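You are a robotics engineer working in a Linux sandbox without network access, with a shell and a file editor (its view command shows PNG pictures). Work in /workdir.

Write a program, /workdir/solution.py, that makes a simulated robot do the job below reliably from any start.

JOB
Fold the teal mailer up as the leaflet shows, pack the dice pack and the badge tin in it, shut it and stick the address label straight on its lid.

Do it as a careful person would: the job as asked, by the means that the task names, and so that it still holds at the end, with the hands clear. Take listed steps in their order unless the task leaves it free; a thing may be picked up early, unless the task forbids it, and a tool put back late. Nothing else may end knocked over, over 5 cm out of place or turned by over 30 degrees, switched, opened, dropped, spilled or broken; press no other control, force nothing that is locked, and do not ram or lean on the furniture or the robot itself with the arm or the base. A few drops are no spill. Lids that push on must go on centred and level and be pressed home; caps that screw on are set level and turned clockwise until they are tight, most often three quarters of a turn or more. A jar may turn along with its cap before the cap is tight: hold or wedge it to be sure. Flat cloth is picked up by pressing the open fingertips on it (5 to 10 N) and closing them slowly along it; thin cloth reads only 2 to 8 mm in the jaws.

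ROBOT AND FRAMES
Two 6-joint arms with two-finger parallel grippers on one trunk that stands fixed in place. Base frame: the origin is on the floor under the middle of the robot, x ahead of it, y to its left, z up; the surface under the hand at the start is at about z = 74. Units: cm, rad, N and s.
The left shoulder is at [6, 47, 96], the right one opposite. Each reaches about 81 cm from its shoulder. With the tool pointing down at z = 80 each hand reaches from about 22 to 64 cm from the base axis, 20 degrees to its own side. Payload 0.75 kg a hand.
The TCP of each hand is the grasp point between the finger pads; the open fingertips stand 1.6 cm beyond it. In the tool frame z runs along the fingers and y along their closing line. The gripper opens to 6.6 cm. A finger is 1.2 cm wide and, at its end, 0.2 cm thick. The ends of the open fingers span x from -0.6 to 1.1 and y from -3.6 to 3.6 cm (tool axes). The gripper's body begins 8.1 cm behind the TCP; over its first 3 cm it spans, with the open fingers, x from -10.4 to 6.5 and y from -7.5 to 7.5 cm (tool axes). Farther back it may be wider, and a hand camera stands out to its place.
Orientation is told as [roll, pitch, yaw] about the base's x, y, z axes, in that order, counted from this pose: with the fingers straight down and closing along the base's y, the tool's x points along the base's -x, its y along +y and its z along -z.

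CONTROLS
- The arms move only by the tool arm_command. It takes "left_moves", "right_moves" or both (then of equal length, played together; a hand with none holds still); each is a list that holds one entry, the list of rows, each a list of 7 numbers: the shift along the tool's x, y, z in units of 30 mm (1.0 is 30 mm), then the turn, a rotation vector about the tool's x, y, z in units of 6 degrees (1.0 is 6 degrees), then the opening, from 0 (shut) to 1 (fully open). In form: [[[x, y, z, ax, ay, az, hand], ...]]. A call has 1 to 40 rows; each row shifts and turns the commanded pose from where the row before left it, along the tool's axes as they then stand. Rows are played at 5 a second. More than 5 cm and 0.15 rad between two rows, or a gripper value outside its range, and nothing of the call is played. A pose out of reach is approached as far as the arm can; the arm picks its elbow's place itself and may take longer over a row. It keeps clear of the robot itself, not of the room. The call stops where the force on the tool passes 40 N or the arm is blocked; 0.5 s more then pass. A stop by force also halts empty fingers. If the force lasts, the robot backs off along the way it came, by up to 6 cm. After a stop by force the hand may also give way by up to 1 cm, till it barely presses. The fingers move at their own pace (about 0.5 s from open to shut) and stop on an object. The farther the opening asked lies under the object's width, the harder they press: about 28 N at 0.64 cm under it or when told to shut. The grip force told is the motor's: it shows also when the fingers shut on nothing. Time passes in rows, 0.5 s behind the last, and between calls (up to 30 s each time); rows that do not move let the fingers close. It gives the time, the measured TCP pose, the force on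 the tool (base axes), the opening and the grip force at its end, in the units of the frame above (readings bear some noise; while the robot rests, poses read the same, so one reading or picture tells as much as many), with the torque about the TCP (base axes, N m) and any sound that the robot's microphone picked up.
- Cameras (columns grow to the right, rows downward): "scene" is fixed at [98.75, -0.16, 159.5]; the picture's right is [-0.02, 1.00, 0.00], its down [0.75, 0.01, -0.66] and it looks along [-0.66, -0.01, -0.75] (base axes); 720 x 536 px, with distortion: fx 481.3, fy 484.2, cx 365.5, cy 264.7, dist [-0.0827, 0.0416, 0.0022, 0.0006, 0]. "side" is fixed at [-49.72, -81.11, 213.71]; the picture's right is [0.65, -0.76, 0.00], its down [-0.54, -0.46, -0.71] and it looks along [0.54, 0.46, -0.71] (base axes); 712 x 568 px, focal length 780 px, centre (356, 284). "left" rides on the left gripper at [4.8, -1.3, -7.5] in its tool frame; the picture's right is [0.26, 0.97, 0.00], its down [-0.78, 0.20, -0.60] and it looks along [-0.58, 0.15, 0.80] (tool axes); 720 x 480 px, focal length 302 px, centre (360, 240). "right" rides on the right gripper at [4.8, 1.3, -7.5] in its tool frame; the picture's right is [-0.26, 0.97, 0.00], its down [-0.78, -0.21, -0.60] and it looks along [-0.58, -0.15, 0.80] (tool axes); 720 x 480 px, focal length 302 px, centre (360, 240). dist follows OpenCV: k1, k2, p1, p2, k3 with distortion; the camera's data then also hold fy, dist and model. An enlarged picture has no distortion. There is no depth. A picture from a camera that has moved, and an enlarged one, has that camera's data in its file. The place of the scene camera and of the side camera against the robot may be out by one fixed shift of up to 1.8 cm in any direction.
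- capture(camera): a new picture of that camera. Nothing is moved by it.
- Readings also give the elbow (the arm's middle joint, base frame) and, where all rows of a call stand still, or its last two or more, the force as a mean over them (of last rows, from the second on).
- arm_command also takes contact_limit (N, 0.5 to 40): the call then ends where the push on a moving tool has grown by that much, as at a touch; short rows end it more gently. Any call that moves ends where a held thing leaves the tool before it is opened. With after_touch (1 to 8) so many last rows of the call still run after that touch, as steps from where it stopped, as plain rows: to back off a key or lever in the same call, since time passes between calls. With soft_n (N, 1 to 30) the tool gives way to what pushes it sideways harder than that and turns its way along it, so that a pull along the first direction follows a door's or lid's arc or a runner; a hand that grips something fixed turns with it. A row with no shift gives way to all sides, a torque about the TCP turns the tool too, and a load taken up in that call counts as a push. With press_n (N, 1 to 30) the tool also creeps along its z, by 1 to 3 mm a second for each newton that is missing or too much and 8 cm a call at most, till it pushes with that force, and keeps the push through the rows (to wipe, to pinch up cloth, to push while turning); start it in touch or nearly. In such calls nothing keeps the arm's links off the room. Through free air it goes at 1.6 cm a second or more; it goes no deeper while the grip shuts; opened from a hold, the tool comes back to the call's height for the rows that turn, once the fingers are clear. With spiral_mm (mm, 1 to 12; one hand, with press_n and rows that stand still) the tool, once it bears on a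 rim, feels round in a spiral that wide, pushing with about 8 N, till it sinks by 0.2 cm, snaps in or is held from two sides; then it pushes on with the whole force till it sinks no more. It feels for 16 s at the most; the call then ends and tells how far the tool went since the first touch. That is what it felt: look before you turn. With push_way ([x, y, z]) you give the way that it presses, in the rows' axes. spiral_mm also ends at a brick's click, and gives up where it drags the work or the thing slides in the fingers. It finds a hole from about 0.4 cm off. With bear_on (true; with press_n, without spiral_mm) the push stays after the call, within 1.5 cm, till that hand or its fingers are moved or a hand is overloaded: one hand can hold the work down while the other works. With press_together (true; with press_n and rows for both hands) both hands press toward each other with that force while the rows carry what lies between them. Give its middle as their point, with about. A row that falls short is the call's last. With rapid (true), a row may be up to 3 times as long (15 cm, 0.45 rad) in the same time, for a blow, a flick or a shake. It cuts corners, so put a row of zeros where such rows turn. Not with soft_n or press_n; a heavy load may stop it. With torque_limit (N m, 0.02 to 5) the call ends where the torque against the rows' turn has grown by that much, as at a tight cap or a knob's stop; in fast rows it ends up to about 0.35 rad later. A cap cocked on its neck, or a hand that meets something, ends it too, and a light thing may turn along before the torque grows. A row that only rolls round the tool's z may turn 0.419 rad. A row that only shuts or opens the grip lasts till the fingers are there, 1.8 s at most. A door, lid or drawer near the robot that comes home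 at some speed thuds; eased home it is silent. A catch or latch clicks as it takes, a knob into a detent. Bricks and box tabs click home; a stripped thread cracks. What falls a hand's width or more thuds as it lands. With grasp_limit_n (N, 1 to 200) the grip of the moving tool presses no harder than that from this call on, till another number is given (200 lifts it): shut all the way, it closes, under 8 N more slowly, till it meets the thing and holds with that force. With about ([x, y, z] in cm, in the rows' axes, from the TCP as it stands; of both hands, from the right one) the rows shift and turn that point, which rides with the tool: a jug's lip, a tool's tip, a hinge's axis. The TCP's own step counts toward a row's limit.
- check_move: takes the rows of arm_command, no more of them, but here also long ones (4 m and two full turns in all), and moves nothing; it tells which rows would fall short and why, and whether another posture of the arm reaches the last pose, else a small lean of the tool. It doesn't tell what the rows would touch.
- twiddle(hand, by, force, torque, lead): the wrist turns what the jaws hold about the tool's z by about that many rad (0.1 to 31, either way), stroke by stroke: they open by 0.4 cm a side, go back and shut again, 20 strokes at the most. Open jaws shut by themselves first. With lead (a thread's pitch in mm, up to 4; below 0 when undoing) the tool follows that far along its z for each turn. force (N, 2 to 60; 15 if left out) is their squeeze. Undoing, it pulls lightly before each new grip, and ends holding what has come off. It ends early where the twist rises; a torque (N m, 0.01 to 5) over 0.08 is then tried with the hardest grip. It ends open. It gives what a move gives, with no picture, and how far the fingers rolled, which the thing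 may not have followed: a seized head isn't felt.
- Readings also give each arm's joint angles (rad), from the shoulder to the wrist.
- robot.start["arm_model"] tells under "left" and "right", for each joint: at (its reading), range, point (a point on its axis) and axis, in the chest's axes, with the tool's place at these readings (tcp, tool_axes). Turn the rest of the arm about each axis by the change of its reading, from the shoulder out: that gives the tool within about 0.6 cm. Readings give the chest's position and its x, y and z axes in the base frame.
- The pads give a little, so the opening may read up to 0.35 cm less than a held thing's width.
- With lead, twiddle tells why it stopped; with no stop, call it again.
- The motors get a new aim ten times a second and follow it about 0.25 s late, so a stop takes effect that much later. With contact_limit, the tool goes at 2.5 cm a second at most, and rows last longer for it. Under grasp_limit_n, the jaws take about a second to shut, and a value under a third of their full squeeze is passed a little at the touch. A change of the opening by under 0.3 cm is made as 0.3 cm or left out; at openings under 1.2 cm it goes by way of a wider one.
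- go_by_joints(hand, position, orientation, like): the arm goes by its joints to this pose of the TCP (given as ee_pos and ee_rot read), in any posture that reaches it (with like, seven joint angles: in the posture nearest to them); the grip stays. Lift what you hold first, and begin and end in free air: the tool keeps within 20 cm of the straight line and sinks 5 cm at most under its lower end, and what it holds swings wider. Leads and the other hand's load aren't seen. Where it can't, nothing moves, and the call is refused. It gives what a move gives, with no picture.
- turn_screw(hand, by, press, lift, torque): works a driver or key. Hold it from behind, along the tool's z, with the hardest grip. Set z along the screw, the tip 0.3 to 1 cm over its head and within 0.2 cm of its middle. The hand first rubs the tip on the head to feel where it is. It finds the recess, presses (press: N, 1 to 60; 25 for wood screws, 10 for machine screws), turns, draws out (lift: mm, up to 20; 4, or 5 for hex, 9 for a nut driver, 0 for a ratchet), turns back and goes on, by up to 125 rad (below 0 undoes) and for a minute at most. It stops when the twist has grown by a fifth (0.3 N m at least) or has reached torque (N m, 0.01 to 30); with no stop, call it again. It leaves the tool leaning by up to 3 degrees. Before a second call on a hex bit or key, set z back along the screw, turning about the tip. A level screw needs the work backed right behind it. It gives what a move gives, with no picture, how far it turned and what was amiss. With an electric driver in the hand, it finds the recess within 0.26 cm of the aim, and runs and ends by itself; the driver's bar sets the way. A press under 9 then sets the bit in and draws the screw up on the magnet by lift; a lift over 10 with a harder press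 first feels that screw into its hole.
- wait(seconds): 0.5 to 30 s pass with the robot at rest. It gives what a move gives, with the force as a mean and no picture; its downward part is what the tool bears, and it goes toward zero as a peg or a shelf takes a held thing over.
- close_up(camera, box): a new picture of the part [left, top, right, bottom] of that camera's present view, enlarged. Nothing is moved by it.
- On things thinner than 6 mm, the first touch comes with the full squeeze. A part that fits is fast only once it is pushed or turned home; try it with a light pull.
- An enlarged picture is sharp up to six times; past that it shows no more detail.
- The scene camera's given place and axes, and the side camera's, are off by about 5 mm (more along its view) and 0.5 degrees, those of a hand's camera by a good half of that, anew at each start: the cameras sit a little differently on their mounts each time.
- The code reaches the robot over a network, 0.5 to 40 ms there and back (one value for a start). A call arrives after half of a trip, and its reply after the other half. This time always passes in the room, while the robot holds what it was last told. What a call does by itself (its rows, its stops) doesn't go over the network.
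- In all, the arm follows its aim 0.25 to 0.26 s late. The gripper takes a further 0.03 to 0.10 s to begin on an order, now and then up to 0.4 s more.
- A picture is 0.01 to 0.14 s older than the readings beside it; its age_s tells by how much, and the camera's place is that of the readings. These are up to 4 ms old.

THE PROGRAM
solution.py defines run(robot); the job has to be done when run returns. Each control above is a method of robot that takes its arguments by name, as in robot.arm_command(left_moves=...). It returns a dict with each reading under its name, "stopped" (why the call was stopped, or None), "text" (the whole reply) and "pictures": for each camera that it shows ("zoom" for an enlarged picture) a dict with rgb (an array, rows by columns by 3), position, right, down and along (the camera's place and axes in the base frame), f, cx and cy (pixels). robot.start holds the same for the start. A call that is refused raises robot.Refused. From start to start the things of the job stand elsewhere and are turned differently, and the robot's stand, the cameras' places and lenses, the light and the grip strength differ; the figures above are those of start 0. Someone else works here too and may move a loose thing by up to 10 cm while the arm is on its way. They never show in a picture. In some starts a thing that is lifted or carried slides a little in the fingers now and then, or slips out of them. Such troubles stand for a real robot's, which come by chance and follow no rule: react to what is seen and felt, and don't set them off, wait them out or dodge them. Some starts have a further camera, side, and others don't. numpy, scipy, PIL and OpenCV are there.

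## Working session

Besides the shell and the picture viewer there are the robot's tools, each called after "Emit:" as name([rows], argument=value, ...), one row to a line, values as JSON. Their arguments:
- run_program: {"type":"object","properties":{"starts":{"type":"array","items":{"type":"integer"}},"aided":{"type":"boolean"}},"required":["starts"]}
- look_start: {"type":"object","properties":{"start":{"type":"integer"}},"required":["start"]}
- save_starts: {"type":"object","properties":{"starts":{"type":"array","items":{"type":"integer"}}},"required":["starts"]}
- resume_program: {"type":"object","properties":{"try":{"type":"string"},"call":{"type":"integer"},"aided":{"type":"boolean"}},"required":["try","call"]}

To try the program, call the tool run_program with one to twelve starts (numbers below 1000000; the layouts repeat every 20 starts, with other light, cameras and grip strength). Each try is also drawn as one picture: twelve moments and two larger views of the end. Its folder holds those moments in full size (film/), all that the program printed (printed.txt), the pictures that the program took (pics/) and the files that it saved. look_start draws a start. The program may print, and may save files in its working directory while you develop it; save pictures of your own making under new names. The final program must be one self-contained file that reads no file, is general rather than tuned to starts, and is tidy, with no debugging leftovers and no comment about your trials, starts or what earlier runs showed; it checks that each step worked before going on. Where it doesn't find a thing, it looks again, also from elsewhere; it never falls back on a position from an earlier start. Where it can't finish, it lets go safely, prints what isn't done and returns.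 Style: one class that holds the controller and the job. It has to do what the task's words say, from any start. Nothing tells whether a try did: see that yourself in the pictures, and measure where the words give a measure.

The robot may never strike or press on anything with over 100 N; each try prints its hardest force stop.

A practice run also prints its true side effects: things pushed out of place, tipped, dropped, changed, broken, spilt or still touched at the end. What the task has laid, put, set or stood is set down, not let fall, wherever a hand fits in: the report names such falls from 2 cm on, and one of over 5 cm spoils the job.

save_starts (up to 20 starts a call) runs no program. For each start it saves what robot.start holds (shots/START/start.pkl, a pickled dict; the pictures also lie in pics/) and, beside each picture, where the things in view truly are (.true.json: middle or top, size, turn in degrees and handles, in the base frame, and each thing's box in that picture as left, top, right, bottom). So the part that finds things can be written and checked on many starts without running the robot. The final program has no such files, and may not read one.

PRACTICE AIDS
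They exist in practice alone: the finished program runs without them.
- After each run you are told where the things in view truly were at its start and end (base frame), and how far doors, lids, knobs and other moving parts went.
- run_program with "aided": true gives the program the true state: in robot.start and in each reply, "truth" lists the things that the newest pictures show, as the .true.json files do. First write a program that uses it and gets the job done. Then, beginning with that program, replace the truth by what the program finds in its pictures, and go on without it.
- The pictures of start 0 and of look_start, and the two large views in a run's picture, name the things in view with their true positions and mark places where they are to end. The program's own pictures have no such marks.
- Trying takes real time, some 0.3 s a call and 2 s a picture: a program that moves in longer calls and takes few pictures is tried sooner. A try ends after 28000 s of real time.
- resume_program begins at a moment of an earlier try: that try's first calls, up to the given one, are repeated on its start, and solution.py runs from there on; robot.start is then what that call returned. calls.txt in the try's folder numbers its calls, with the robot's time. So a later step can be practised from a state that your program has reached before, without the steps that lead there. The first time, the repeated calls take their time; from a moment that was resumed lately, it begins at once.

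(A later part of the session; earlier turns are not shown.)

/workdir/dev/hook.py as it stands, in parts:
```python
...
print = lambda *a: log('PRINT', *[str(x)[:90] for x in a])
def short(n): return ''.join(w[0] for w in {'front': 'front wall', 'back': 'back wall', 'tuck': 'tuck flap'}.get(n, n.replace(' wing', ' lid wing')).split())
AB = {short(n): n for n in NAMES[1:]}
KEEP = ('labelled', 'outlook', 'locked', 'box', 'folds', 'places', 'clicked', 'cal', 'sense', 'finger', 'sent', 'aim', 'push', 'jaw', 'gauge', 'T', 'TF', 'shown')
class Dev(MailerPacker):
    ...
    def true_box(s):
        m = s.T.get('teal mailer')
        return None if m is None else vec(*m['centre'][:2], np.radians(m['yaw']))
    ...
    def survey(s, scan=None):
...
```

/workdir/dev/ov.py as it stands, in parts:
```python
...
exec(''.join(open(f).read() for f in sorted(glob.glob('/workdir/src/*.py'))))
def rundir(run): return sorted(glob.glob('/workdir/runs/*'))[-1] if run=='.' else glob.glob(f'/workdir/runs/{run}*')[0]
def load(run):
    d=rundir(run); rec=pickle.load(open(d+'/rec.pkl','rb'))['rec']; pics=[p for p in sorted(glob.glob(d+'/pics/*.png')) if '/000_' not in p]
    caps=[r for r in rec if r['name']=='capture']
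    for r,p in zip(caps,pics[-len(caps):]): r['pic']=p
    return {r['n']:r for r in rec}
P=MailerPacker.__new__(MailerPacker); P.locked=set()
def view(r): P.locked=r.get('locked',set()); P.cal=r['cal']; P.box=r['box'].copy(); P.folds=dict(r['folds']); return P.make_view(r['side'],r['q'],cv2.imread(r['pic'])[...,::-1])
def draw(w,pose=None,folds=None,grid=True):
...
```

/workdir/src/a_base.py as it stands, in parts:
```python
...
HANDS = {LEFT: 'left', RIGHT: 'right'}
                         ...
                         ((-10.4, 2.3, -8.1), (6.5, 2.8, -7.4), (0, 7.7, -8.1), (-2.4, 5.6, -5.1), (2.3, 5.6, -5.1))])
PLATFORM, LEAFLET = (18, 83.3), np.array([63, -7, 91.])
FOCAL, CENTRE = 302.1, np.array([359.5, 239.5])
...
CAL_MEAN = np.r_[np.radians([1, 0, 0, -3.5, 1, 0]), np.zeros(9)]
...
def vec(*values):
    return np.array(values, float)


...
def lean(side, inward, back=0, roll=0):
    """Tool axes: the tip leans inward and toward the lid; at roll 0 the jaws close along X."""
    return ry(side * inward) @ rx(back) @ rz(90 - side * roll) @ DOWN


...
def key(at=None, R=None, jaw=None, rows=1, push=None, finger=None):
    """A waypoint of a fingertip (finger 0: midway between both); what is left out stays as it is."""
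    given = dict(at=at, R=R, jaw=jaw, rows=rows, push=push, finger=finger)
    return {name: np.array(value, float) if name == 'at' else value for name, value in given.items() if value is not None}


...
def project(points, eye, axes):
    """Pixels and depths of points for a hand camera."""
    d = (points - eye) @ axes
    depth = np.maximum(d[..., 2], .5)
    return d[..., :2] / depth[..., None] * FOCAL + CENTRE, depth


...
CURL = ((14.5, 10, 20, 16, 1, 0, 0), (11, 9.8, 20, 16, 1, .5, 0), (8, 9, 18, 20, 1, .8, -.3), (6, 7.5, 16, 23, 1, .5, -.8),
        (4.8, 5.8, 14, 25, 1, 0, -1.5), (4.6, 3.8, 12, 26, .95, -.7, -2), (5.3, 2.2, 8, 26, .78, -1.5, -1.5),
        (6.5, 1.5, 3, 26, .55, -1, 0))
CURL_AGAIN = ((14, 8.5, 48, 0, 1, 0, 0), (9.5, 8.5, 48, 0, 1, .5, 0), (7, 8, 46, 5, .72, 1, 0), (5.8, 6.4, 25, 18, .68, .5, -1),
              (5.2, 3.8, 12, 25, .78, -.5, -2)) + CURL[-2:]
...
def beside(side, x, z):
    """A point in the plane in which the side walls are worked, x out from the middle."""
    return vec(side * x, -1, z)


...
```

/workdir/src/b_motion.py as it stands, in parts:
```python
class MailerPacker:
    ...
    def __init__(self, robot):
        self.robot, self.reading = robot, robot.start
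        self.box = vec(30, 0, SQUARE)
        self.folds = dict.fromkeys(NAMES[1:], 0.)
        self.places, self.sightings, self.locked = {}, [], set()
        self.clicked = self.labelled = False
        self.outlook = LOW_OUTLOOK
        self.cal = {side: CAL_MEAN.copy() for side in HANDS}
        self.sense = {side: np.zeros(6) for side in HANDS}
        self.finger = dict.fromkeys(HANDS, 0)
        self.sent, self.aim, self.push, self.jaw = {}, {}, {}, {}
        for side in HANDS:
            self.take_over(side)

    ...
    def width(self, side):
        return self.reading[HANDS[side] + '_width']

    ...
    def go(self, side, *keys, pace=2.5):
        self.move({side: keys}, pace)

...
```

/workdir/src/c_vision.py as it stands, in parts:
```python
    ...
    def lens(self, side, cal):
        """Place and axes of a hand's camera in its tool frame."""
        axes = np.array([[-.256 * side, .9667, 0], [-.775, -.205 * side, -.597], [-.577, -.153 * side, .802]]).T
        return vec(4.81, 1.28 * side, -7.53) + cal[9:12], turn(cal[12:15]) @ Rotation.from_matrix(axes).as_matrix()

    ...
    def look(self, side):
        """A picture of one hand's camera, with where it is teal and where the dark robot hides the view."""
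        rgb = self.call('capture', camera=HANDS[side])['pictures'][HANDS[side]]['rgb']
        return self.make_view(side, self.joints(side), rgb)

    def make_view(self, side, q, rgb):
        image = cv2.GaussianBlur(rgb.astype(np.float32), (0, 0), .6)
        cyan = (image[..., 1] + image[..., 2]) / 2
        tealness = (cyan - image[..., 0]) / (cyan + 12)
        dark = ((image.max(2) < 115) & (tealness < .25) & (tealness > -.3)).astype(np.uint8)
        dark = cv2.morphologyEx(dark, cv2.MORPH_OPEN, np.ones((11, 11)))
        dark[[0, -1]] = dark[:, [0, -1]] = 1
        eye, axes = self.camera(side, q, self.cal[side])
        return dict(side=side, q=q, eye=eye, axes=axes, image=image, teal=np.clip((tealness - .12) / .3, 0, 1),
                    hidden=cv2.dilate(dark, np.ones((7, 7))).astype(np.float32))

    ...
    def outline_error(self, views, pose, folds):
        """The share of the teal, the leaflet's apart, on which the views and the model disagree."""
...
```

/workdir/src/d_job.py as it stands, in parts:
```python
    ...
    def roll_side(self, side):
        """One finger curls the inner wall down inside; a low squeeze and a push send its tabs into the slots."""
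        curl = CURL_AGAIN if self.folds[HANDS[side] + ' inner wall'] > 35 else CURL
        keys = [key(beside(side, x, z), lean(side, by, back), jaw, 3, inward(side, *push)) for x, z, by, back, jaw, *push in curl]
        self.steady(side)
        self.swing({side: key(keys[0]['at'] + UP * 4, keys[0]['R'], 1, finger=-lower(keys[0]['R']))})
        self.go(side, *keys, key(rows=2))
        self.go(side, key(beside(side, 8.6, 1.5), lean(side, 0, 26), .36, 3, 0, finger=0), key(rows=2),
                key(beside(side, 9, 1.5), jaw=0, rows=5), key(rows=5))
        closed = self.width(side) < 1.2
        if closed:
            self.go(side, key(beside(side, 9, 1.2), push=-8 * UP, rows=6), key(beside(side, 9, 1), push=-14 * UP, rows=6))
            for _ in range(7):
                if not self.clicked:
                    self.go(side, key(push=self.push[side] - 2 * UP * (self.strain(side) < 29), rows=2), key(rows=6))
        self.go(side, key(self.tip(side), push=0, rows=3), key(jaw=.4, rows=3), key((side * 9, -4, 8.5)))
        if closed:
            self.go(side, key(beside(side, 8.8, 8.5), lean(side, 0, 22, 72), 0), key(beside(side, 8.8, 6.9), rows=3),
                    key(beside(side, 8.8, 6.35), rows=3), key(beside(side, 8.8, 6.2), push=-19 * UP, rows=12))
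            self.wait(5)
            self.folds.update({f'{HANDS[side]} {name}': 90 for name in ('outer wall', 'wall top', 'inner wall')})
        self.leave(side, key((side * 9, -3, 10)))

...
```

```bash
cd /workdir && cat dev/t5.py | head -30; grep -n "def colour_masks" -A22 src/a_base.py; cat > dev/t7.py <<'E'
import sys; sys.path.insert(0,'/workdir/dev')
from ov import *
for d in sorted(glob.glob('/workdir/runs/0[67][58]_*'))[::2]:
    out=[]
    rec=pickle.load(open(d+'/rec.pkl','rb'))['rec']; pics=[p for p in sorted(glob.glob(d+'/pics/*.png')) if '/000_' not in p]
    caps=[r for r in rec if r['name']=='capture']
    for side in HANDS:
        cs=[]
        for r,p in zip(caps,pics):
            if r['side']!=side or r['w'][side>0]<6.4: continue
            im=cv2.imread(p)[...,::-1].astype(float)
            m=np.zeros(im.shape[:2],np.uint8)
            for f in (-1,1):
                pts=np.array([(x,f*(3.3+y),z) for x0,x1,th,z in ((-.18,.8,.2,1.6),(-2.4,2.3,1.9,-5.1)) for x in (x0,x1) for y in (0,th)])
                cv2.fillConvexPoly(m,cv2.convexHull(project(pts,*P.lens(side,CAL_MEAN))[0].astype(np.int32)),1)
            c=np.median(im[(m>0)&(im.max(2)<130)],0); c2=np.median(im[(m==0)&(im.max(2)>130)],0); cs.append(np.r_[c[[0,2]]/c[1],c[1]/100,c2[[0,2]]/c2[1]])
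        cs=np.array(cs); out.append('%s first %s med %s sd %s'%('LR'[side>0],cs[0].round(2),np.median(cs,0).round(2),cs.std(0).round(2)[:2]))
    print(d[-7:],*out)
E
python3 dev/t7.py
```

```text
import glob,pickle
exec(''.join(open(f).read() for f in sorted(glob.glob('/workdir/src/*.py'))))
d='runs/073_start10'; R=[x for x in pickle.load(open(d+'/rec.pkl','rb'))['rec'] if 'q' in x][-4:-1]
F=sorted(glob.glob(d+'/pics/*left.png'))[-3:]
m=MailerPacker.__new__(MailerPacker); m.cal=R[0]['cal']; m.box=R[0]['box']; o,B=box_frame(m.box)
V=[m.make_view(LEFT,x['q'],cv2.imread(f)[...,::-1]) for x,f in zip(R,F)]
# corners by hand (540x360 montage coordinates): near-left, far-left, far-right
C={'(-4,-3.5)':[(319,100),(269,127),(276,161)],'(-4,3.5)':[(291,157),(258,185),(262,183)],'(4,3.5)':[(214,147),(190,152),None]}
for k,ps in C.items():
    A=np.zeros((3,3)); b=np.zeros(3)
    for v,p in zip(V,ps):
        if p is None: continue
        w=unit(rays(np.array([p])*4/3.,v['axes'])[0]); M=np.eye(3)-np.outer(w,w); A+=M; b+=M@v['eye']
    print(k,(B.T@(np.linalg.solve(A,b)-o)-LABEL_SPOT).round(1))
print(m.box,R[0]['gauge'])
print()
for v in V[:2]:
    met,p=m.find_thing(v,HELD_LABEL,LID_TOP+6); at,Q=m.in_box(p); print(round(met,2),(at-LABEL_SPOT)[:2].round(2),np.degrees(np.arctan2(Q[1,0],Q[0,0])).round(1))
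297:def colour_masks(image, name):
298-    """Where a picture has a thing's colour, from loose to strict."""
299-    red, green, blue = image.transpose(2, 0, 1)
300-    if name == DICE:
301-        return [(np.minimum(red, blue) - green) / (image.max(2) + 25) > level for level in (.04, .09)]
302-    if name == TIN:
303-        return [(np.minimum(red, 1.25 * green) - blue) / (red + 25) > level for level in (.45, .52, .6)]
304-    return [blue > level for level in (90, 120, 150, 180, 205, 230)]
305-
306-
307-# Places on the table for the stages of the work, and the hand poses (tip, tilt, azimuth, roll) for calibrating.
308-FOR_LID, FOR_BACK, FOR_FRONT, FOR_RIGHT, FOR_REST = (32, 2), (35, 2), (42, 1), (39, 9), (37.2, 2.5)
309-FIRST_LOOKS = (((13, 4, 17), 15, 30, 0), ((12, -2, 9), 10, 0, -60), ((13, 8, 10), 10, 60, 60),
310-               ((15, 4, 13), 35, 80, -10), ((12, 8, 13), 30, -50, -90))
311-SECOND_LOOKS = (((15, -5, 15), 40, 5, 0), ((14, 10, 8), 25, 0, 20), ((17, 14, 9), 50, -5, -30), ((12, 12, 14), 25, 10, 100))
312-LOW_OUTLOOK, HIGH_OUTLOOK = ((15, -7, 16), 40), ((19, -4, 22), 58)
313-SEARCH = {LEFT: ((42, 36), (55, 32), (30, 32), (55, 45), (36, 48), (33, 20), (54, 20)),
314-          RIGHT: ((46, -42), (35, -38), (56, -38), (36, -55), (52, -54))}
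315-SPARE_SPOTS = ((36, 36), (46, 36), (56, 35), (63, 33), (25, 30))
316-DISC = np.array([(x, y, 0) for x in np.arange(-5, 5.1, .2) for y in np.arange(-5, 5.1, .2) if np.hypot(x, y) < 5])
317-
318-# The fingertip that curls an inner wall down (x, z, lean, lean back, opening, push): at first, and once it has been bent.
319-CURL = ((14.5, 10, 20, 16, 1, 0, 0), (11, 9.8, 20, 16, 1, .5, 0), (8, 9, 18, 20, 1, .8, -.3), (6, 7.5, 16, 23, 1, .5, -.8),
_start0 L first [1.03 0.92 0.36 1.1  0.8 ] med [1.03 0.9  0.36 1.1  0.81] sd [0.03 0.02] R first [1.05 0.95 0.41 1.09 0.89] med [1.03 0.92 0.43 1.11 0.83] sd [0.02 0.02]
_start2 L first [1.02 0.9  0.41 1.11 0.87] med [1.02 0.89 0.45 1.09 0.82] sd [0.02 0.02] R first [1.   0.97 0.34 1.08 0.85] med [1.   0.92 0.46 1.07 0.82] sd [0.02 0.02]
_start5 L first [1.11 0.82 0.28 1.16 0.77] med [1.11 0.81 0.28 1.1  0.79] sd [0.03 0.02] R first [1.03 0.93 0.29 1.1  0.82] med [1.   0.93 0.36 1.1  0.81] sd [0.03 0.03]
_start7 L first [1.03 0.9  0.31 1.1  0.83] med [1.   0.9  0.32 1.08 0.82] sd [0.03 0.02] R first [0.97 0.97 0.29 1.09 0.83] med [0.97 0.94 0.38 1.06 0.83] sd [0.03 0.02]
start10 L first [1.03 0.94 0.33 1.07 0.84] med [1.   0.91 0.33 1.05 0.85] sd [0.04 0.03] R first [0.97 0.97 0.35 1.06 0.92] med [1.   0.95 0.4  1.07 0.85] sd [0.02 0.02]
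start12 L first [1.   0.89 0.28 1.1  0.79] med [1.04 0.87 0.3  1.1  0.8 ] sd [0.03 0.03] R first [0.94 0.97 0.31 1.04 0.87] med [0.95 0.94 0.36 1.04 0.83] sd [0.02 0.02]
start14 L first [1.   0.87 0.31 1.12 0.78] med [1.06 0.85 0.34 1.11 0.79] sd [0.03 0.02] R first [1.03 0.94 0.34 1.07 0.91] med [1.02 0.94 0.38 1.1  0.84] sd [0.02 0.02]
start16 L first [1.05 0.84 0.37 1.13 0.8 ] med [1.08 0.83 0.35 1.09 0.78] sd [0.03 0.02] R first [1.06 0.91 0.34 1.09 0.81] med [1.02 0.88 0.42 1.09 0.81] sd [0.03 0.02]
start17 L first [1.04 0.89 0.27 1.1  0.78] med [1.03 0.85 0.3  1.08 0.79] sd [0.03 0.03] R first [1.   0.9  0.29 1.1  0.82] med [1.   0.94 0.34 1.08 0.81] sd [0.02 0.03]
start19 L first [0.93 0.89 0.28 1.03 0.82] med [1.   0.9  0.29 1.04 0.83] sd [0.03 0.03] R first [0.98 0.92 0.4  1.07 0.85] med [1.   0.9  0.4  1.09 0.8 ] sd [0.02 0.02]
start24 L first [0.97 0.91 0.32 1.08 0.82] med [1.   0.89 0.32 1.06 0.81] sd [0.03 0.02] R first [1.05 0.89 0.38 1.11 0.81] med [1.02 0.9  0.41 1.1  0.8 ] sd [0.02 0.03]
_start3 L first [1.05 0.86 0.22 1.17 0.79] med [1.12 0.86 0.26 1.15 0.78] sd [0.04 0.03] R first [1.   1.   0.28 1.11 0.92] med [1.   0.94 0.32 1.08 0.86] sd [0.03 0.03]
```

```bash
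cd /workdir && cp -r src /tmp/src_old && python3 - <<'E'
import sys; sys.path.insert(0,'dev'); from sub import *
sub('''        image = cv2.GaussianBlur(rgb.astype(np.float32), (0, 0), .6)
''','''        fingers = np.zeros(rgb.shape[:2], np.uint8)
        for finger in (-1, 1):
            corners = project((FINGER_CORNERS + [0, self.width(side) / 2, 0]) * [1, finger, 1], *self.lens(side, self.cal[side]))[0]
            cv2.fillConvexPoly(fingers, cv2.convexHull(corners.astype(np.int32)), 1)
        if side not in self.balance:
            grey = np.median(rgb[fingers > 0], 0) + 1
            self.balance[side] = np.clip(FINGER_HUE * grey[1] / grey, .8, 1.25).astype(np.float32)
        image = cv2.GaussianBlur(rgb * self.balance[side], (0, 0), .6)
''')
sub("dark = cv2.morphologyEx(dark, cv2.MORPH_OPEN, np.ones((11, 11)))","dark = cv2.morphologyEx(dark, cv2.MORPH_OPEN, np.ones((11, 11))) | fingers")
sub('''        """A picture of one hand's camera, with where it is teal and where the dark robot hides the view."""
        rgb''','''        rgb''')
sub('''    def make_view(self, side, q, rgb):
''','''    def make_view(self, side, q, rgb):
        """A hand's picture, its colours balanced on the grey fingers, with where it is teal and where the robot hides the view."""
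''')
sub("self.places, self.sightings, self.locked = {}, [], set()","self.places, self.balance, self.sightings, self.locked = {}, {}, [], set()")
sub("PLATFORM, LEAFLET =","""FINGER_CORNERS = np.array([(x, y, z) for xs, ys, z in (((-.18, .8), (0, .3), 1.6), ((-2.4, 2.3), (0, 2.3), -5.1))
                           for x in xs for y in ys])
FINGER_HUE = np.array([1.02, 1, .91])
PLATFORM, LEAFLET =""")
E
sed -i "s/^KEEP = ('labelled',/KEEP = ('balance', 'labelled',/" dev/hook.py
python3 - <<'E'
s=open('/workdir/dev/ov.py').read()
s=s.replace("exec(''.join(open(f).read() for f in sorted(glob.glob('/workdir/src/*.py'))))","exec(''.join(open(f).read() for f in sorted(glob.glob(os.environ.get('SRC','/workdir/src')+'/*.py'))))")
s=s.replace("else glob.glob(f'/workdir/runs/{run}*')[0]","else sorted(glob.glob(f'/workdir/runs/{run}*'))[0]")
s=s.replace("    return {r['n']:r for r in rec}","    P.balance={}\n    for k in HANDS:\n        for r in [r for r in caps if r['side']==k and r['w'][k>0]>6.4][:1]: view(r)\n    return {r['n']:r for r in rec}")
s=s.replace("def view(r): ","def view(r): P.reading=dict(left_width=r['w'][0],right_width=r['w'][1]); ")
open('/workdir/dev/ov.py','w').write(s)
E
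cat > dev/reg.py <<'E'
# reg.py run..: replays all surveys of these runs offline; prints quality and errors against truth
import sys; sys.path.insert(0,'/workdir/dev')
from ov import *
def short(n): return ''.join(w[0] for w in {'front': 'front wall', 'back': 'back wall', 'tuck': 'tuck flap'}.get(n, n.replace(' wing', ' lid wing')).split())
fc=P.fit_card
def fit(views,*a):
    r=fc(views,*a); P.q=(r[2].sum(),r[2].mean(),P.outline_error(views,r[0],r[1])); return r
P.fit_card=fit
for run in sys.argv[1:]:
    R=load(run); Q=[]; bad=[]
    for n,r in R.items():
        if 'after' not in r: continue
        V={k['side']:view(k) for k in (R[n-1],r)}; P.look=lambda s:V[s]
        try: P.survey(r['scan'])
        except RuntimeError: bad.append('%d:LOST'%n); continue
        m=r['T'].get('teal mailer'); e=P.box-vec(*m['centre'][:2],np.radians(m['yaw']))-(0 if r['gauge'] is None else r['gauge'])
        Q.append((*P.q,np.linalg.norm(e[:2]),abs(e[2])*57.3))
        bad+=['%d:%s %.0f/%.0f'%(n,short(k),P.folds[k],r['TF'][k]) for k in (r['scan'] or {}) if k in r['TF'] and abs(P.folds[k]-r['TF'][k])>8]
    Q=np.array(Q); print(run,'n %d min %d | found %.2f min %.2f | outl %.2f max %.2f | pos %.2f max %.2f | yaw %.2f max %.1f'%(Q[:,0].mean(),Q[:,0].min(),Q[:,1].mean(),Q[:,1].min(),Q[:,2].mean(),Q[:,2].max(),Q[:,3].mean(),Q[:,3].max(),Q[:,4].mean(),Q[:,4].max()),*bad,flush=True)
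E
export OMP_NUM_THREADS=1 OPENBLAS_NUM_THREADS=1; RS="075_start25 068_start13 068_start15 068_start9 065_start1 075_start20"
(SRC=/tmp/src_old python3 dev/reg.py $RS > /tmp/old.txt 2>&1 &) ; time python3 dev/reg.py $RS > /tmp/new.txt 2>&1; sleep 10; cat /tmp/old.txt; echo; cat /tmp/new.txt
```

```text
075_start25 n 329 min 170 | found 0.85 min 0.64 | outl 0.14 max 0.43 | pos 0.16 max 0.37 | yaw 0.35 max 0.9 89:bw 63/49 96:bw 59/49 243:row 48/90 262:rwt 85/55 262:riw 11/49 280:row 74/10 280:rwt 82/72 280:riw 2/42 298:LOST 309:row 63/14 309:rwt 93/76 309:riw 37/45 329:LOST 340:row 98/8 340:rwt 37/75 340:riw -2/44
068_start13 n 339 min 194 | found 0.88 min 0.82 | outl 0.15 max 0.41 | pos 0.15 max 0.35 | yaw 0.61 max 1.2 81:bw 66/50 88:bw 63/50 171:lfe -25/-35 247:row 49/90
068_start15 n 388 min 219 | found 0.92 min 0.83 | outl 0.11 max 0.33 | pos 0.13 max 0.24 | yaw 0.25 max 0.8 165:lbe 62/74 235:row 48/86
068_start9 n 352 min 206 | found 0.94 min 0.84 | outl 0.08 max 0.18 | pos 0.13 max 0.36 | yaw 0.42 max 1.1 81:bw 64/50 88:bw 61/50 223:row 49/90 245:rwt 83/93 245:riw 108/86
065_start1 n 331 min 198 | found 0.89 min 0.76 | outl 0.13 max 0.26 | pos 0.14 max 0.38 | yaw 0.31 max 0.7 125:lbe -42/-78 214:lwt 38/70 214:liw 2/109 256:row 48/90 278:rwt 30/94 278:riw 2/86 326:llw 108/100
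075_start20 n 338 min 160 | found 0.93 min 0.86 | outl 0.11 max 0.44 | pos 0.20 max 0.50 | yaw 0.43 max 1.0 81:bw 65/50 88:bw 62/50 101:lbe -44/-34 228:row 49/90

075_start25 n 293 min 137 | found 0.92 min 0.72 | outl 0.07 max 0.20 | pos 0.20 max 0.63 | yaw 0.34 max 1.2 89:bw 62/49 96:bw 59/49 211:liw 94/86 243:row 48/90 262:rwt 88/55 262:riw 13/49 280:row 97/10 280:rwt 82/72 280:riw 6/42 298:LOST 309:row 64/14 309:rwt 94/76 309:riw 36/45 329:row 43/6 329:rwt 30/75 329:riw 2/44 340:row 102/8 340:rwt 42/75 340:riw 10/44
068_start13 n 305 min 141 | found 0.92 min 0.79 | outl 0.09 max 0.28 | pos 0.16 max 0.41 | yaw 0.68 max 1.4 81:bw 65/50 88:bw 62/50 171:lfe -25/-35 216:liw 94/86 247:row 49/90 269:riw 98/86
068_start15 n 377 min 194 | found 0.94 min 0.88 | outl 0.08 max 0.22 | pos 0.14 max 0.28 | yaw 0.27 max 1.0 165:lbe 50/74 235:row 48/86
068_start9 n 351 min 174 | found 0.95 min 0.89 | outl 0.08 max 0.21 | pos 0.16 max 0.42 | yaw 0.42 max 1.1 81:bw 65/50 88:bw 62/50 223:row 49/90
065_start1 n 320 min 176 | found 0.93 min 0.85 | outl 0.09 max 0.27 | pos 0.16 max 0.41 | yaw 0.36 max 1.1 125:lbe -42/-78 214:lwt 37/70 214:liw 2/109 256:row 48/90 278:rwt 30/94 278:riw 2/86 326:llw 110/100
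075_start20 n 308 min 127 | found 0.93 min 0.85 | outl 0.11 max 0.42 | pos 0.20 max 0.48 | yaw 0.43 max 1.0 81:bw 65/50 88:bw 62/50 101:lbe -43/-34 228:row 49/90
real	4m48.056s
user	4m35.574s
sys	0m0.711s
```

```bash
cd /workdir && python3 dev/ov.py 075_start25 229 139 342 2>&1 | tail -3; python3 dev/ov.py 075_start25 229 178 2>&1 | tail -3
```

```text
    def view(r): P.reading=dict(left_width=r['w'][0],right_width=r['w'][1]); P.locked=r.get('locked',set()); P.cal=r['cal']; P.box=r['box'].copy(); P.folds=dict(r['folds']); return P.make_view(r['side'],r['q'],cv2.imread(r['pic'])[...,::-1])
                                                                                                                   ~^^^^^^^
KeyError: 'cal'
```

View /workdir/v/a.png

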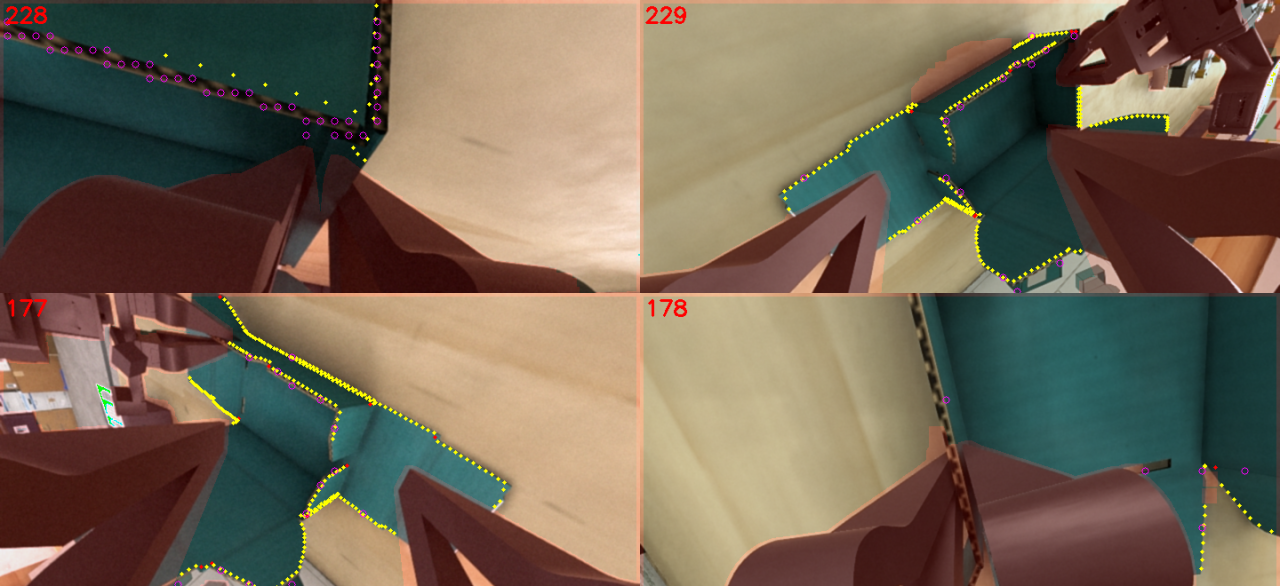

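```bash
cd /workdir && python3 - <<'E'
import sys; sys.path.insert(0,'dev'); from sub import *
sub("image.max(2) < 115","image.max(2) < 88")
sub("""        curl = CURL_AGAIN if self.folds[HANDS[side] + ' inner wall'] > 35 else CURL
""","""        bent = self.folds[HANDS[side] + ' wall top'] + self.folds[HANDS[side] + ' inner wall']
        curl = CURL_AGAIN if bent > 70 else CURL
""")
sub("""        self.go(side, key(beside(side, 8.6, 1.5), lean(side, 0, 26), .36, 3, 0, finger=0), key(rows=2),
                key(beside(side, 9, 1.5), jaw=0, rows=5), key(rows=5))
        closed = self.width(side) < 1.2
""","""        for z in (1.5, 1, .9):
            if self.width(side) > 1.2:
                self.go(side, key(beside(side, 8.6, z), lean(side, 0, 26), .4, 3, 0, finger=0), key(rows=2),
                        key(beside(side, 9, z), jaw=0, rows=5), key(rows=5))
        closed = .5 < self.width(side) < 1.2
""")
E
dev/mk 10 10 075_start25
```

```text
075_start25 call 254
```

Emit:
resume_program(try="075_start25", call=254, aided=true)

```text
start 25: the program ran to its end; ended at 726 s after 20 calls; force stops 1, the hardest at 40 N; side effects: none; picture: runs/077_start25/film.png
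truly, at the start (base frame, cm): teal mailer middle [29.9, 8.6, 74.1], turned -57.0 degrees; dice pack middle [63.8, 30.3, 74.9], turned 175.0 degrees; teal mailer inside top [30.2, 8.8, 74.3], turned -57.0 degrees; badge tin middle [62.4, 37.4, 74.8], turned 10.0 degrees; address label middle [57.3, -33.1, 81.5], turned -76.0 degrees; teal mailer left lid wing middle [38.3, 26.3, 74.1], turned to 0.0 degrees (shut 90.0, open 0.0); teal mailer left back ear middle [30.7, 22.6, 74.1], turned to 0.0 degrees (shut 90.0, open 0.0); teal mailer right front ear middle [29.1, -5.4, 74.1], turned to -0.0 degrees (shut 90.0, open 0.0); teal mailer right outer wall middle [36.5, -1.7, 74.1], turned to -0.0 degrees (shut 90.0, open 0.0); teal mailer right wall top middle [38.3, -4.5, 74.1], turned to 0.0 degrees (shut 90.0, open 0.0); teal mailer front wall middle [22.9, 4.1, 74.1], turned to 0.0 degrees (shut 90.0, open 0.0); teal mailer right inner wall middle [40.0, -7.2, 74.1], turned to 0.0 degrees (shut 90.0, open 0.0); teal mailer left wall top middle [21.5, 21.8, 74.1], turned to 0.0 degrees (shut 90.0, open 0.0); teal mailer left inner wall middle [19.7, 24.5, 74.1], turned to 0.0 degrees (shut 90.0, open 0.0); teal mailer left outer wall middle [23.3, 19.0, 74.1], turned to -0.0 degrees (shut 90.0, open 0.0); teal mailer lid middle [43.8, 17.5, 74.1], turned to -0.0 degrees (shut 90.0, open 0.0)
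truly, at the end (base frame, cm): teal mailer middle [37.8, 2.0, 74.1], turned -91.0 degrees; dice pack middle [63.8, 30.3, 74.9], turned 175.0 degrees; teal mailer inside top [38.2, 2.0, 74.3], turned -91.0 degrees; badge tin middle [62.4, 37.4, 74.8], turned 10.0 degrees; address label middle [57.3, -33.1, 81.5], turned -76.0 degrees; teal mailer left lid wing middle [43.0, 12.3, 85.3], turned to 2.4 degrees (shut 90.0, open 0.0); teal mailer right lid wing middle [42.6, -8.5, 85.3], turned to 0.3 degrees (shut 90.0, open 0.0); teal mailer left wall top middle [38.0, 11.0, 80.0], turned to 92.5 degrees (shut 90.0, open 0.0); teal mailer tuck flap middle [42.3, 1.9, 93.1], turned to 0.0 degrees (shut 90.0, open 0.0); teal mailer left front ear middle [34.9, 11.1, 77.0], turned to 89.5 degrees (shut 90.0, open 0.0); teal mailer left outer wall middle [38.0, 11.4, 77.1], turned to 89.5 degrees (shut 90.0, open 0.0); teal mailer left inner wall middle [37.9, 10.6, 77.1], turned to 86.8 degrees (shut 90.0, open 0.0); teal mailer right wall top middle [37.6, -7.0, 80.0], turned to 93.7 degrees (shut 90.0, open 0.0); teal mailer left back ear middle [41.0, 11.0, 77.0], turned to 89.5 degrees (shut 90.0, open 0.0); teal mailer right front ear middle [34.5, -6.9, 77.0], turned to 89.5 degrees (shut 90.0, open 0.0); teal mailer lid middle [42.8, 1.9, 85.3], turned to 4.9 degrees (shut 90.0, open 0.0)
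truly, parts that move: teal mailer left lid wing turns from 90 (shut) to 0 (open) degrees: 0 at the start, -4.7 to 39.9 on the way, 2.4 at the end; teal mailer left back ear turns from 90 (shut) to 0 (open) degrees: 0 at the start, -73.4 to 152.8 on the way, 89.5 at the end; teal mailer right front ear turns from 90 (shut) to 0 (open) degrees: -0 at the start, -62.7 to 166.4 on the way, 89.5 at the end; teal mailer right outer wall turns from 90 (shut) to 0 (open) degrees: -0 at the start, -2.6 to 90.4 on the way, 89.5 at the end; teal mailer right wall top turns from 90 (shut) to 0 (open) degrees: 0 at the start, -0.7 to 99 on the way, 93.7 at the end; teal mailer front wall turns from 90 (shut) to 0 (open) degrees: 0 at the start, 0 to 158 on the way, 89.7 at the end; teal mailer right inner wall turns from 90 (shut) to 0 (open) degrees: 0 at the start, 0 to 109.4 on the way, 85.6 at the end; teal mailer left wall top turns from 90 (shut) to 0 (open) degrees: 0 at the start, -0.5 to 94.3 on the way, 92.5 at the end
```

```bash
cd /workdir && dev/l | cut -c1-200; dev/rd . 255 275 R
```

```text
/workdir/runs/077_start25
== 10 locking the right wall @254 t=659 cpu=0
259 CLICK roll_side<lock_side<_run_code
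266 leave [0.1 0.1 -0.2] 240 91 10 | rfe 93/90 row 90/90 rwt 93/94 riw 94/86
PRINT The mailer is folded packed shut and labelled.
END 274 t 725.7
255 swing 662 | R w6.58 F -6 -8 2 @ 14.4 -0.9 14.1 e -0.1 0.1 0.1
256 roll_side 668 | R w3.63 F -4 -8 5 @ 6.4 -0.7 1.8 e -0.1 0.3 0.3
257 roll_side 672 | R w1.46 F 4 10 -5 @ 8.8 -0.8 2.0 e -0.2 0.2 0.5
258 roll_side 676 | R w0.85 F 3 4 -4 @ 9.0 -0.4 1.7 e -0.0 0.6 0.7
259 roll_side 679 | R w0.87 F -2 -9 26 @ 9.1 -0.7 1.6 e 0.1 0.3 0.6
260 roll_side 682 | R w2.67 F 4 12 -6 @ 8.9 -3.9 8.7 e -0.1 0.1 0.2
261 roll_side 688 | R w0.00 F 10 9 22 @ 8.9 -0.9 6.2 e 0.1 0.1 -0.0
262 wait 694 | R w0.00 F 7 7 22 @ 8.8 -0.9 6.2 e 0.0 0.1 -0.0
263 leave 696 | R w0.00 F 7 13 -4 @ 8.8 -3.0 10.0 e -0.2 0.0 0.0
264 swing 704 | R w6.59 F 9 8 -3 @ 15.1 -6.6 16.1 e -0.1 0.1 0.1
267 leave 709 | R w6.59 F 7 7 -3 @ 15.2 -6.8 16.0 e 0.0 0.0 -0.0
268 swing 714 | R w6.59 F 6 6 -2 @ 15.1 -6.8 16.1 e 0.0 0.0 0.1
269 jump 715 | R w6.59 F 6 4 -3 @ 15.2 -6.9 16.0 e 0.1 -0.0 0.0
270 jump 716 | R w6.59 F 0 0 -5 @ 15.5 -7.1 15.8 e 0.4 -0.2 -0.3
271 withdraw 719 | R w6.59 F -0 1 -4 @ 15.5 -7.0 15.8 e 0.3 -0.2 -0.2
272 withdraw 723 | R w6.59 F 1 1 -7 @ 19.5 -7.8 23.5 e 4.3 -0.9 7.5
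273 jump 724 | R w6.59 F 2 3 -6 @ 19.5 -7.8 23.6 e 4.3 -0.9 7.6
274 jump 726 | R w6.59 F -7 -6 -4 @ 29.3 -6.6 25.0 e 14.1 0.3 9.0
```

```bash
cd /workdir && sed -i 's/for z in (1.5, 1, .9):/for z in (1.3, 1, .9):/' src/d_job.py; grep -h -B3 -A4 "STOP" runs/075_start25/log.txt runs/075_start19/log.txt runs/075_start18/log.txt | cut -c1-170 | head -60
```

```text
109 set_back [0.1 -0.1 -0.5] 428 86 12 | bw 94/95 l 7/8 lbe -38/-35 rbe -42/-35
== 4 folding the front wall @109 t=261 cpu=32
119 drag [0.1 -0.1 -0.4] 400 83 13 |
124 STOP row 3 (left hand): the force on the tool passed its limit at 40  pry<raise_front<fold_front
PRINT Trying again: the arm stopped: stopped in row 3 (left hand): the force on the tool passed its limit at 4
135 fold_front [0 -0.2 -0.4] 390 82 13 | fw -0/1 bw 91/89 lfe -0/0
151 raise_front [0 -0.1 -0.1] 381 84 13 | fw 16/16 lfe 23/21
165 set_front [0.0 -0.1 0.4] 520 89 18 | fw 91/92 lfe -28/-30 rfe -25/-30
--
125 raise_front [-0.1 0 0.2] 376 95 4 | fw 18/18 bw 86/87 lfe 20/20
148 set_front [-0.1 -0.1 -0.5] 509 99 6 | fw 92/92 lfe -25/-25 rfe -24/-26
== 5 folding the left ears @148 t=366 cpu=35
156 STOP row 8 (left hand): the force on the tool passed its limit at 43  fold_ear<fold_ears<fold_ears_in
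PRINT Trying again: the arm stopped: stopped in row 8 (left hand): the force on the tool passed its limit at 4
167 fold_ears_in [-0.1 0 -0.5] 451 97 8 | lfe 91/90 lbe -39/-35
176 fold_ears [0.0 -0.2 0.0] 253 98 4 | bw 79/81 lfe 89/90 lbe 86/86
== 6 raising the left wall @176 t=442 cpu=42
--
328 leave [0.0 0.0 -0.1] 479 96 22 | l 1/1 rlw 102/100
== 13 shutting the lid @328 t=862 cpu=67
342 leave [0.0 0 -0.2] 433 96 21 | l -1/-1 tf 48/44
348 STOP row 8 (left hand): the held thing left the tool; the commanded p shut_lid<next_step<shut
358 leave [0 -0.1 -0.3] 433 93 14 | l 85/91 tf 90/88
== 14 sticking the label on @358 t=956 cpu=73
360   label met 0.30 [31.6 -60.6 39.8]
362   label met 0.99 [-0.3 0.2 0.3]
--
372 leave [0.1 0.0 0.7] 478 97 18 | bw 91/90 l -0/2 rlw 103/100
== 13 shutting the lid @372 t=963 cpu=72
386 leave [0.1 0.1 0.3] 431 96 18 | l -5/-1 tf 52/47
392 STOP row 10 (left hand): the held thing left the tool; the commanded  shut_lid<next_step<shut
402 leave [0.2 0.1 0.4] 445 95 9 | l 83/91 tf 96/88
== 14 sticking the label on @402 t=1060 cpu=78
404   label met 0.91 [0.1 0.0 0.2]
406   label met 0.98 [0.2 0.2 0.2]
```

```bash
cd /workdir && dev/rd 075_start25 120 125 L; dev/rd 075_start25 136 142 L; echo; dev/rd 075_start19 149 157; dev/rd 075_start19 168 173 L; python3 - <<'E'
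import pickle,glob,numpy as np
for d in sorted(glob.glob('/workdir/runs/0[67][58]_*')):
    rec=pickle.load(open(d+'/rec.pkl','rb'))['rec']
    o=[]
    for i,r in enumerate(rec):
        if r['where'].startswith('pry<') and rec[i+1]['where'].startswith('pry<') and not (rec[i+2]['where'].startswith('pry<')):
            k=int(r['goal'][1][2]<.3 and r['goal'][1][0]>19)
            o.append('%s%d/%.1f'%(r['where'][4:].split('<')[0][-4:],np.linalg.norm(r['F'][k]),(r['tip'][k]-r['goal'][k])[0]))
    print(d[-7:],*o)
E
```

```text
120 swing 286 | L w6.59 F 7 -4 -3 @ -15.1 -6.9 15.9 e -0.0 0.0 -0.1
121 pin 288 | L w6.59 F 6 -4 -3 @ -15.1 -6.9 16.0 e -0.0 0.0 -0.0
122 swing 291 | L w4.61 F -7 7 2 @ -15.4 -8.0 6.8 e 0.0 0.0 -0.2
123 pry 293 | L w4.84 F -10 21 21 @ -14.7 -7.9 0.0 e -0.7 0.1 0.0
124 pry 294 | L w4.61 F -1 1 2 @ -14.5 -7.9 -0.0 e -0.5 0.1 -0.0
125 jump 295 | L w4.75 F 2 -3 -3 @ -14.8 -8.1 0.0 e -0.3 -0.2 0.0
136 swing 320 | L w6.58 F 0 0 4 @ -15.7 -7.0 15.8 e -0.1 -0.1 -0.2
137 pin 323 | L w6.58 F -0 1 4 @ -15.7 -7.0 15.8 e -0.1 -0.1 -0.2
138 swing 325 | L w4.58 F -8 7 3 @ -15.4 -7.8 7.0 e -0.0 0.2 0.0
139 pry 327 | L w4.70 F -8 15 11 @ -14.0 -8.0 0.1 e -0.0 0.0 0.1
140 pry 328 | L w4.69 F -4 10 17 @ -14.0 -8.0 -0.0 e -0.0 -0.0 -0.0
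141 pry 331 | L w4.58 F 8 -8 -7 @ -15.4 -7.8 5.2 e 0.0 0.2 0.2
142 swing 336 | L w2.67 F 9 -4 -9 @ -15.8 -8.9 6.1 e 0.1 0.1 0.1

149 swing 376 | L w6.60 F 4 -4 -4 @ -14.7 -7.6 16.1 e 0.1 -0.2 0.1 | R w3.66 F -9 -9 -0 @ 9.1 -5.5 11.9 e 0.1 -0.1 -0.1
150 pinch 380 | L w6.60 F 4 -3 -3 @ -14.7 -7.6 16.1 e 0.1 -0.2 0.1 | R w0.20 F -4 -5 13 @ 6.1 -5.5 3.4 e 0.1 -0.1 -0.2
151 swing 382 | L w0.00 F 1 -2 4 @ -18.9 -5.9 8.3 e 0.1 -0.0 0.3 | R w0.20 F -4 -5 14 @ 6.1 -5.5 3.5 e 0.1 -0.1 -0.1
152 fold_ear 387 | L w0.00 F 7 -2 -4 @ -6.2 -3.5 1.6 e 0.2 -0.0 0.1 | R w0.20 F -4 -3 14 @ 6.0 -5.5 3.5 e -0.0 -0.1 -0.1
153 wait 390 | L w0.00 F 6 -3 -2 @ -6.2 -3.5 1.6 e 0.1 -0.0 0.1 | R w0.20 F -3 -3 15 @ 6.0 -5.5 3.5 e 0.0 -0.1 -0.1
154 fold_ear 392 | L w0.00 F 8 -4 -9 @ -15.6 -3.9 5.0 e 0.1 -0.0 0.1 | R w0.20 F -2 -3 14 @ 6.0 -5.5 3.5 e 0.0 -0.1 -0.1
155 swing 394 | L w0.00 F -12 1 4 @ -19.1 6.2 8.0 e -0.1 0.0 0.0 | R w0.20 F -3 -1 14 @ 6.0 -5.5 3.5 e 0.0 -0.1 -0.1
156 fold_ear 396 | L w0.00 F -14 5 4 @ -12.1 10.6 3.1 e -5.8 7.1 1.5 | R w0.20 F 4 6 3 @ 6.0 -5.4 3.5 e 0.0 0.0 -0.1
157 jump 397 | L w0.00 F 7 -3 1 @ -12.2 10.6 3.0 e -0.1 -0.1 -0.1 | R w0.20 F 3 4 3 @ 6.0 -5.4 3.6 e 0.0 0.0 -0.0
168 swing 423 | L w6.60 F -0 0 3 @ -15.7 -6.8 15.8 e -0.2 0.1 -0.2
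169 pinch 427 | L w6.60 F -1 1 3 @ -15.7 -6.8 15.7 e -0.2 0.0 -0.3
170 swing 429 | L w0.00 F -12 1 3 @ -19.0 6.4 8.2 e -0.0 0.1 0.2
171 fold_ear 434 | L w0.00 F -8 6 6 @ -6.4 3.8 1.7 e -0.1 0.2 0.0
172 wait 437 | L w0.00 F -6 5 5 @ -6.4 3.8 1.6 e -0.1 0.2 -0.0
173 fold_ear 439 | L w0.00 F 10 -4 -9 @ -15.6 4.4 4.9 e 0.2 0.4 -0.1
_start0 back21/0.4 ront15/0.7 ront15/0.3
_start1 back26/0.2 ront23/-0.1 side25/-0.1 side17/-0.1
_start2 back15/0.4 back16/0.5 ront26/-0.2 side20/-0.0 side18/-0.1
_start4 back16/0.3 ront20/-0.2 side18/0.2
_start5 back26/0.1 ront22/-0.3 side16/0.1
_start6 back19/0.4 back17/3.5
_start7 back28/0.0 ront20/-0.1 side23/-0.0
_start8 back16/0.3 ront20/-0.1 side17/0.0 side19/-0.0
start10 back24/0.0 ront33/-0.7 ront20/0.1 side23/-0.1 side20/0.0
start11 back24/0.2 ront21/-0.1 side22/-0.1 side21/-0.1
start12 back25/0.2 ront22/0.1 side22/-0.0 side18/-0.1
start13 back17/0.0 ront34/-0.7 ront35/-0.8 ront25/-0.0 side21/-0.0 side21/-0.1
start14 back18/0.4 ront19/0.1 side18/0.2 side17/-0.1
start15 back24/0.2 ront19/-0.0 side19/-0.1 side25/-0.1
start16 back17/0.4 ront21/-0.0 side17/0.1
_start9 back21/0.2 ront16/0.0 side23/-0.0 side21/-0.1
start17 back21/0.3 ront16/0.0 side15/0.1 side19/-0.1
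start18 back29/0.2 ront21/-0.1 side20/-0.1 side15/-0.1
start19 back23/0.3 ront16/0.1 side17/0.0 side21/-0.1
start20 back21/0.3 ront16/0.0 side18/-0.1 side14/-0.0
start24 back22/0.3 ront16/-0.1 side19/0.2 side17/-0.1
start25 back22/-0.0 ront31/-0.7 ront19/-0.0 side15/-0.2 side17/-0.1
_start3 back24/0.2 ront28/-0.2 side25/-0.1 side17/-0.1
start31 back24/0.3 ront18/-0.0 side17/-0.0 side17/-0.1
```

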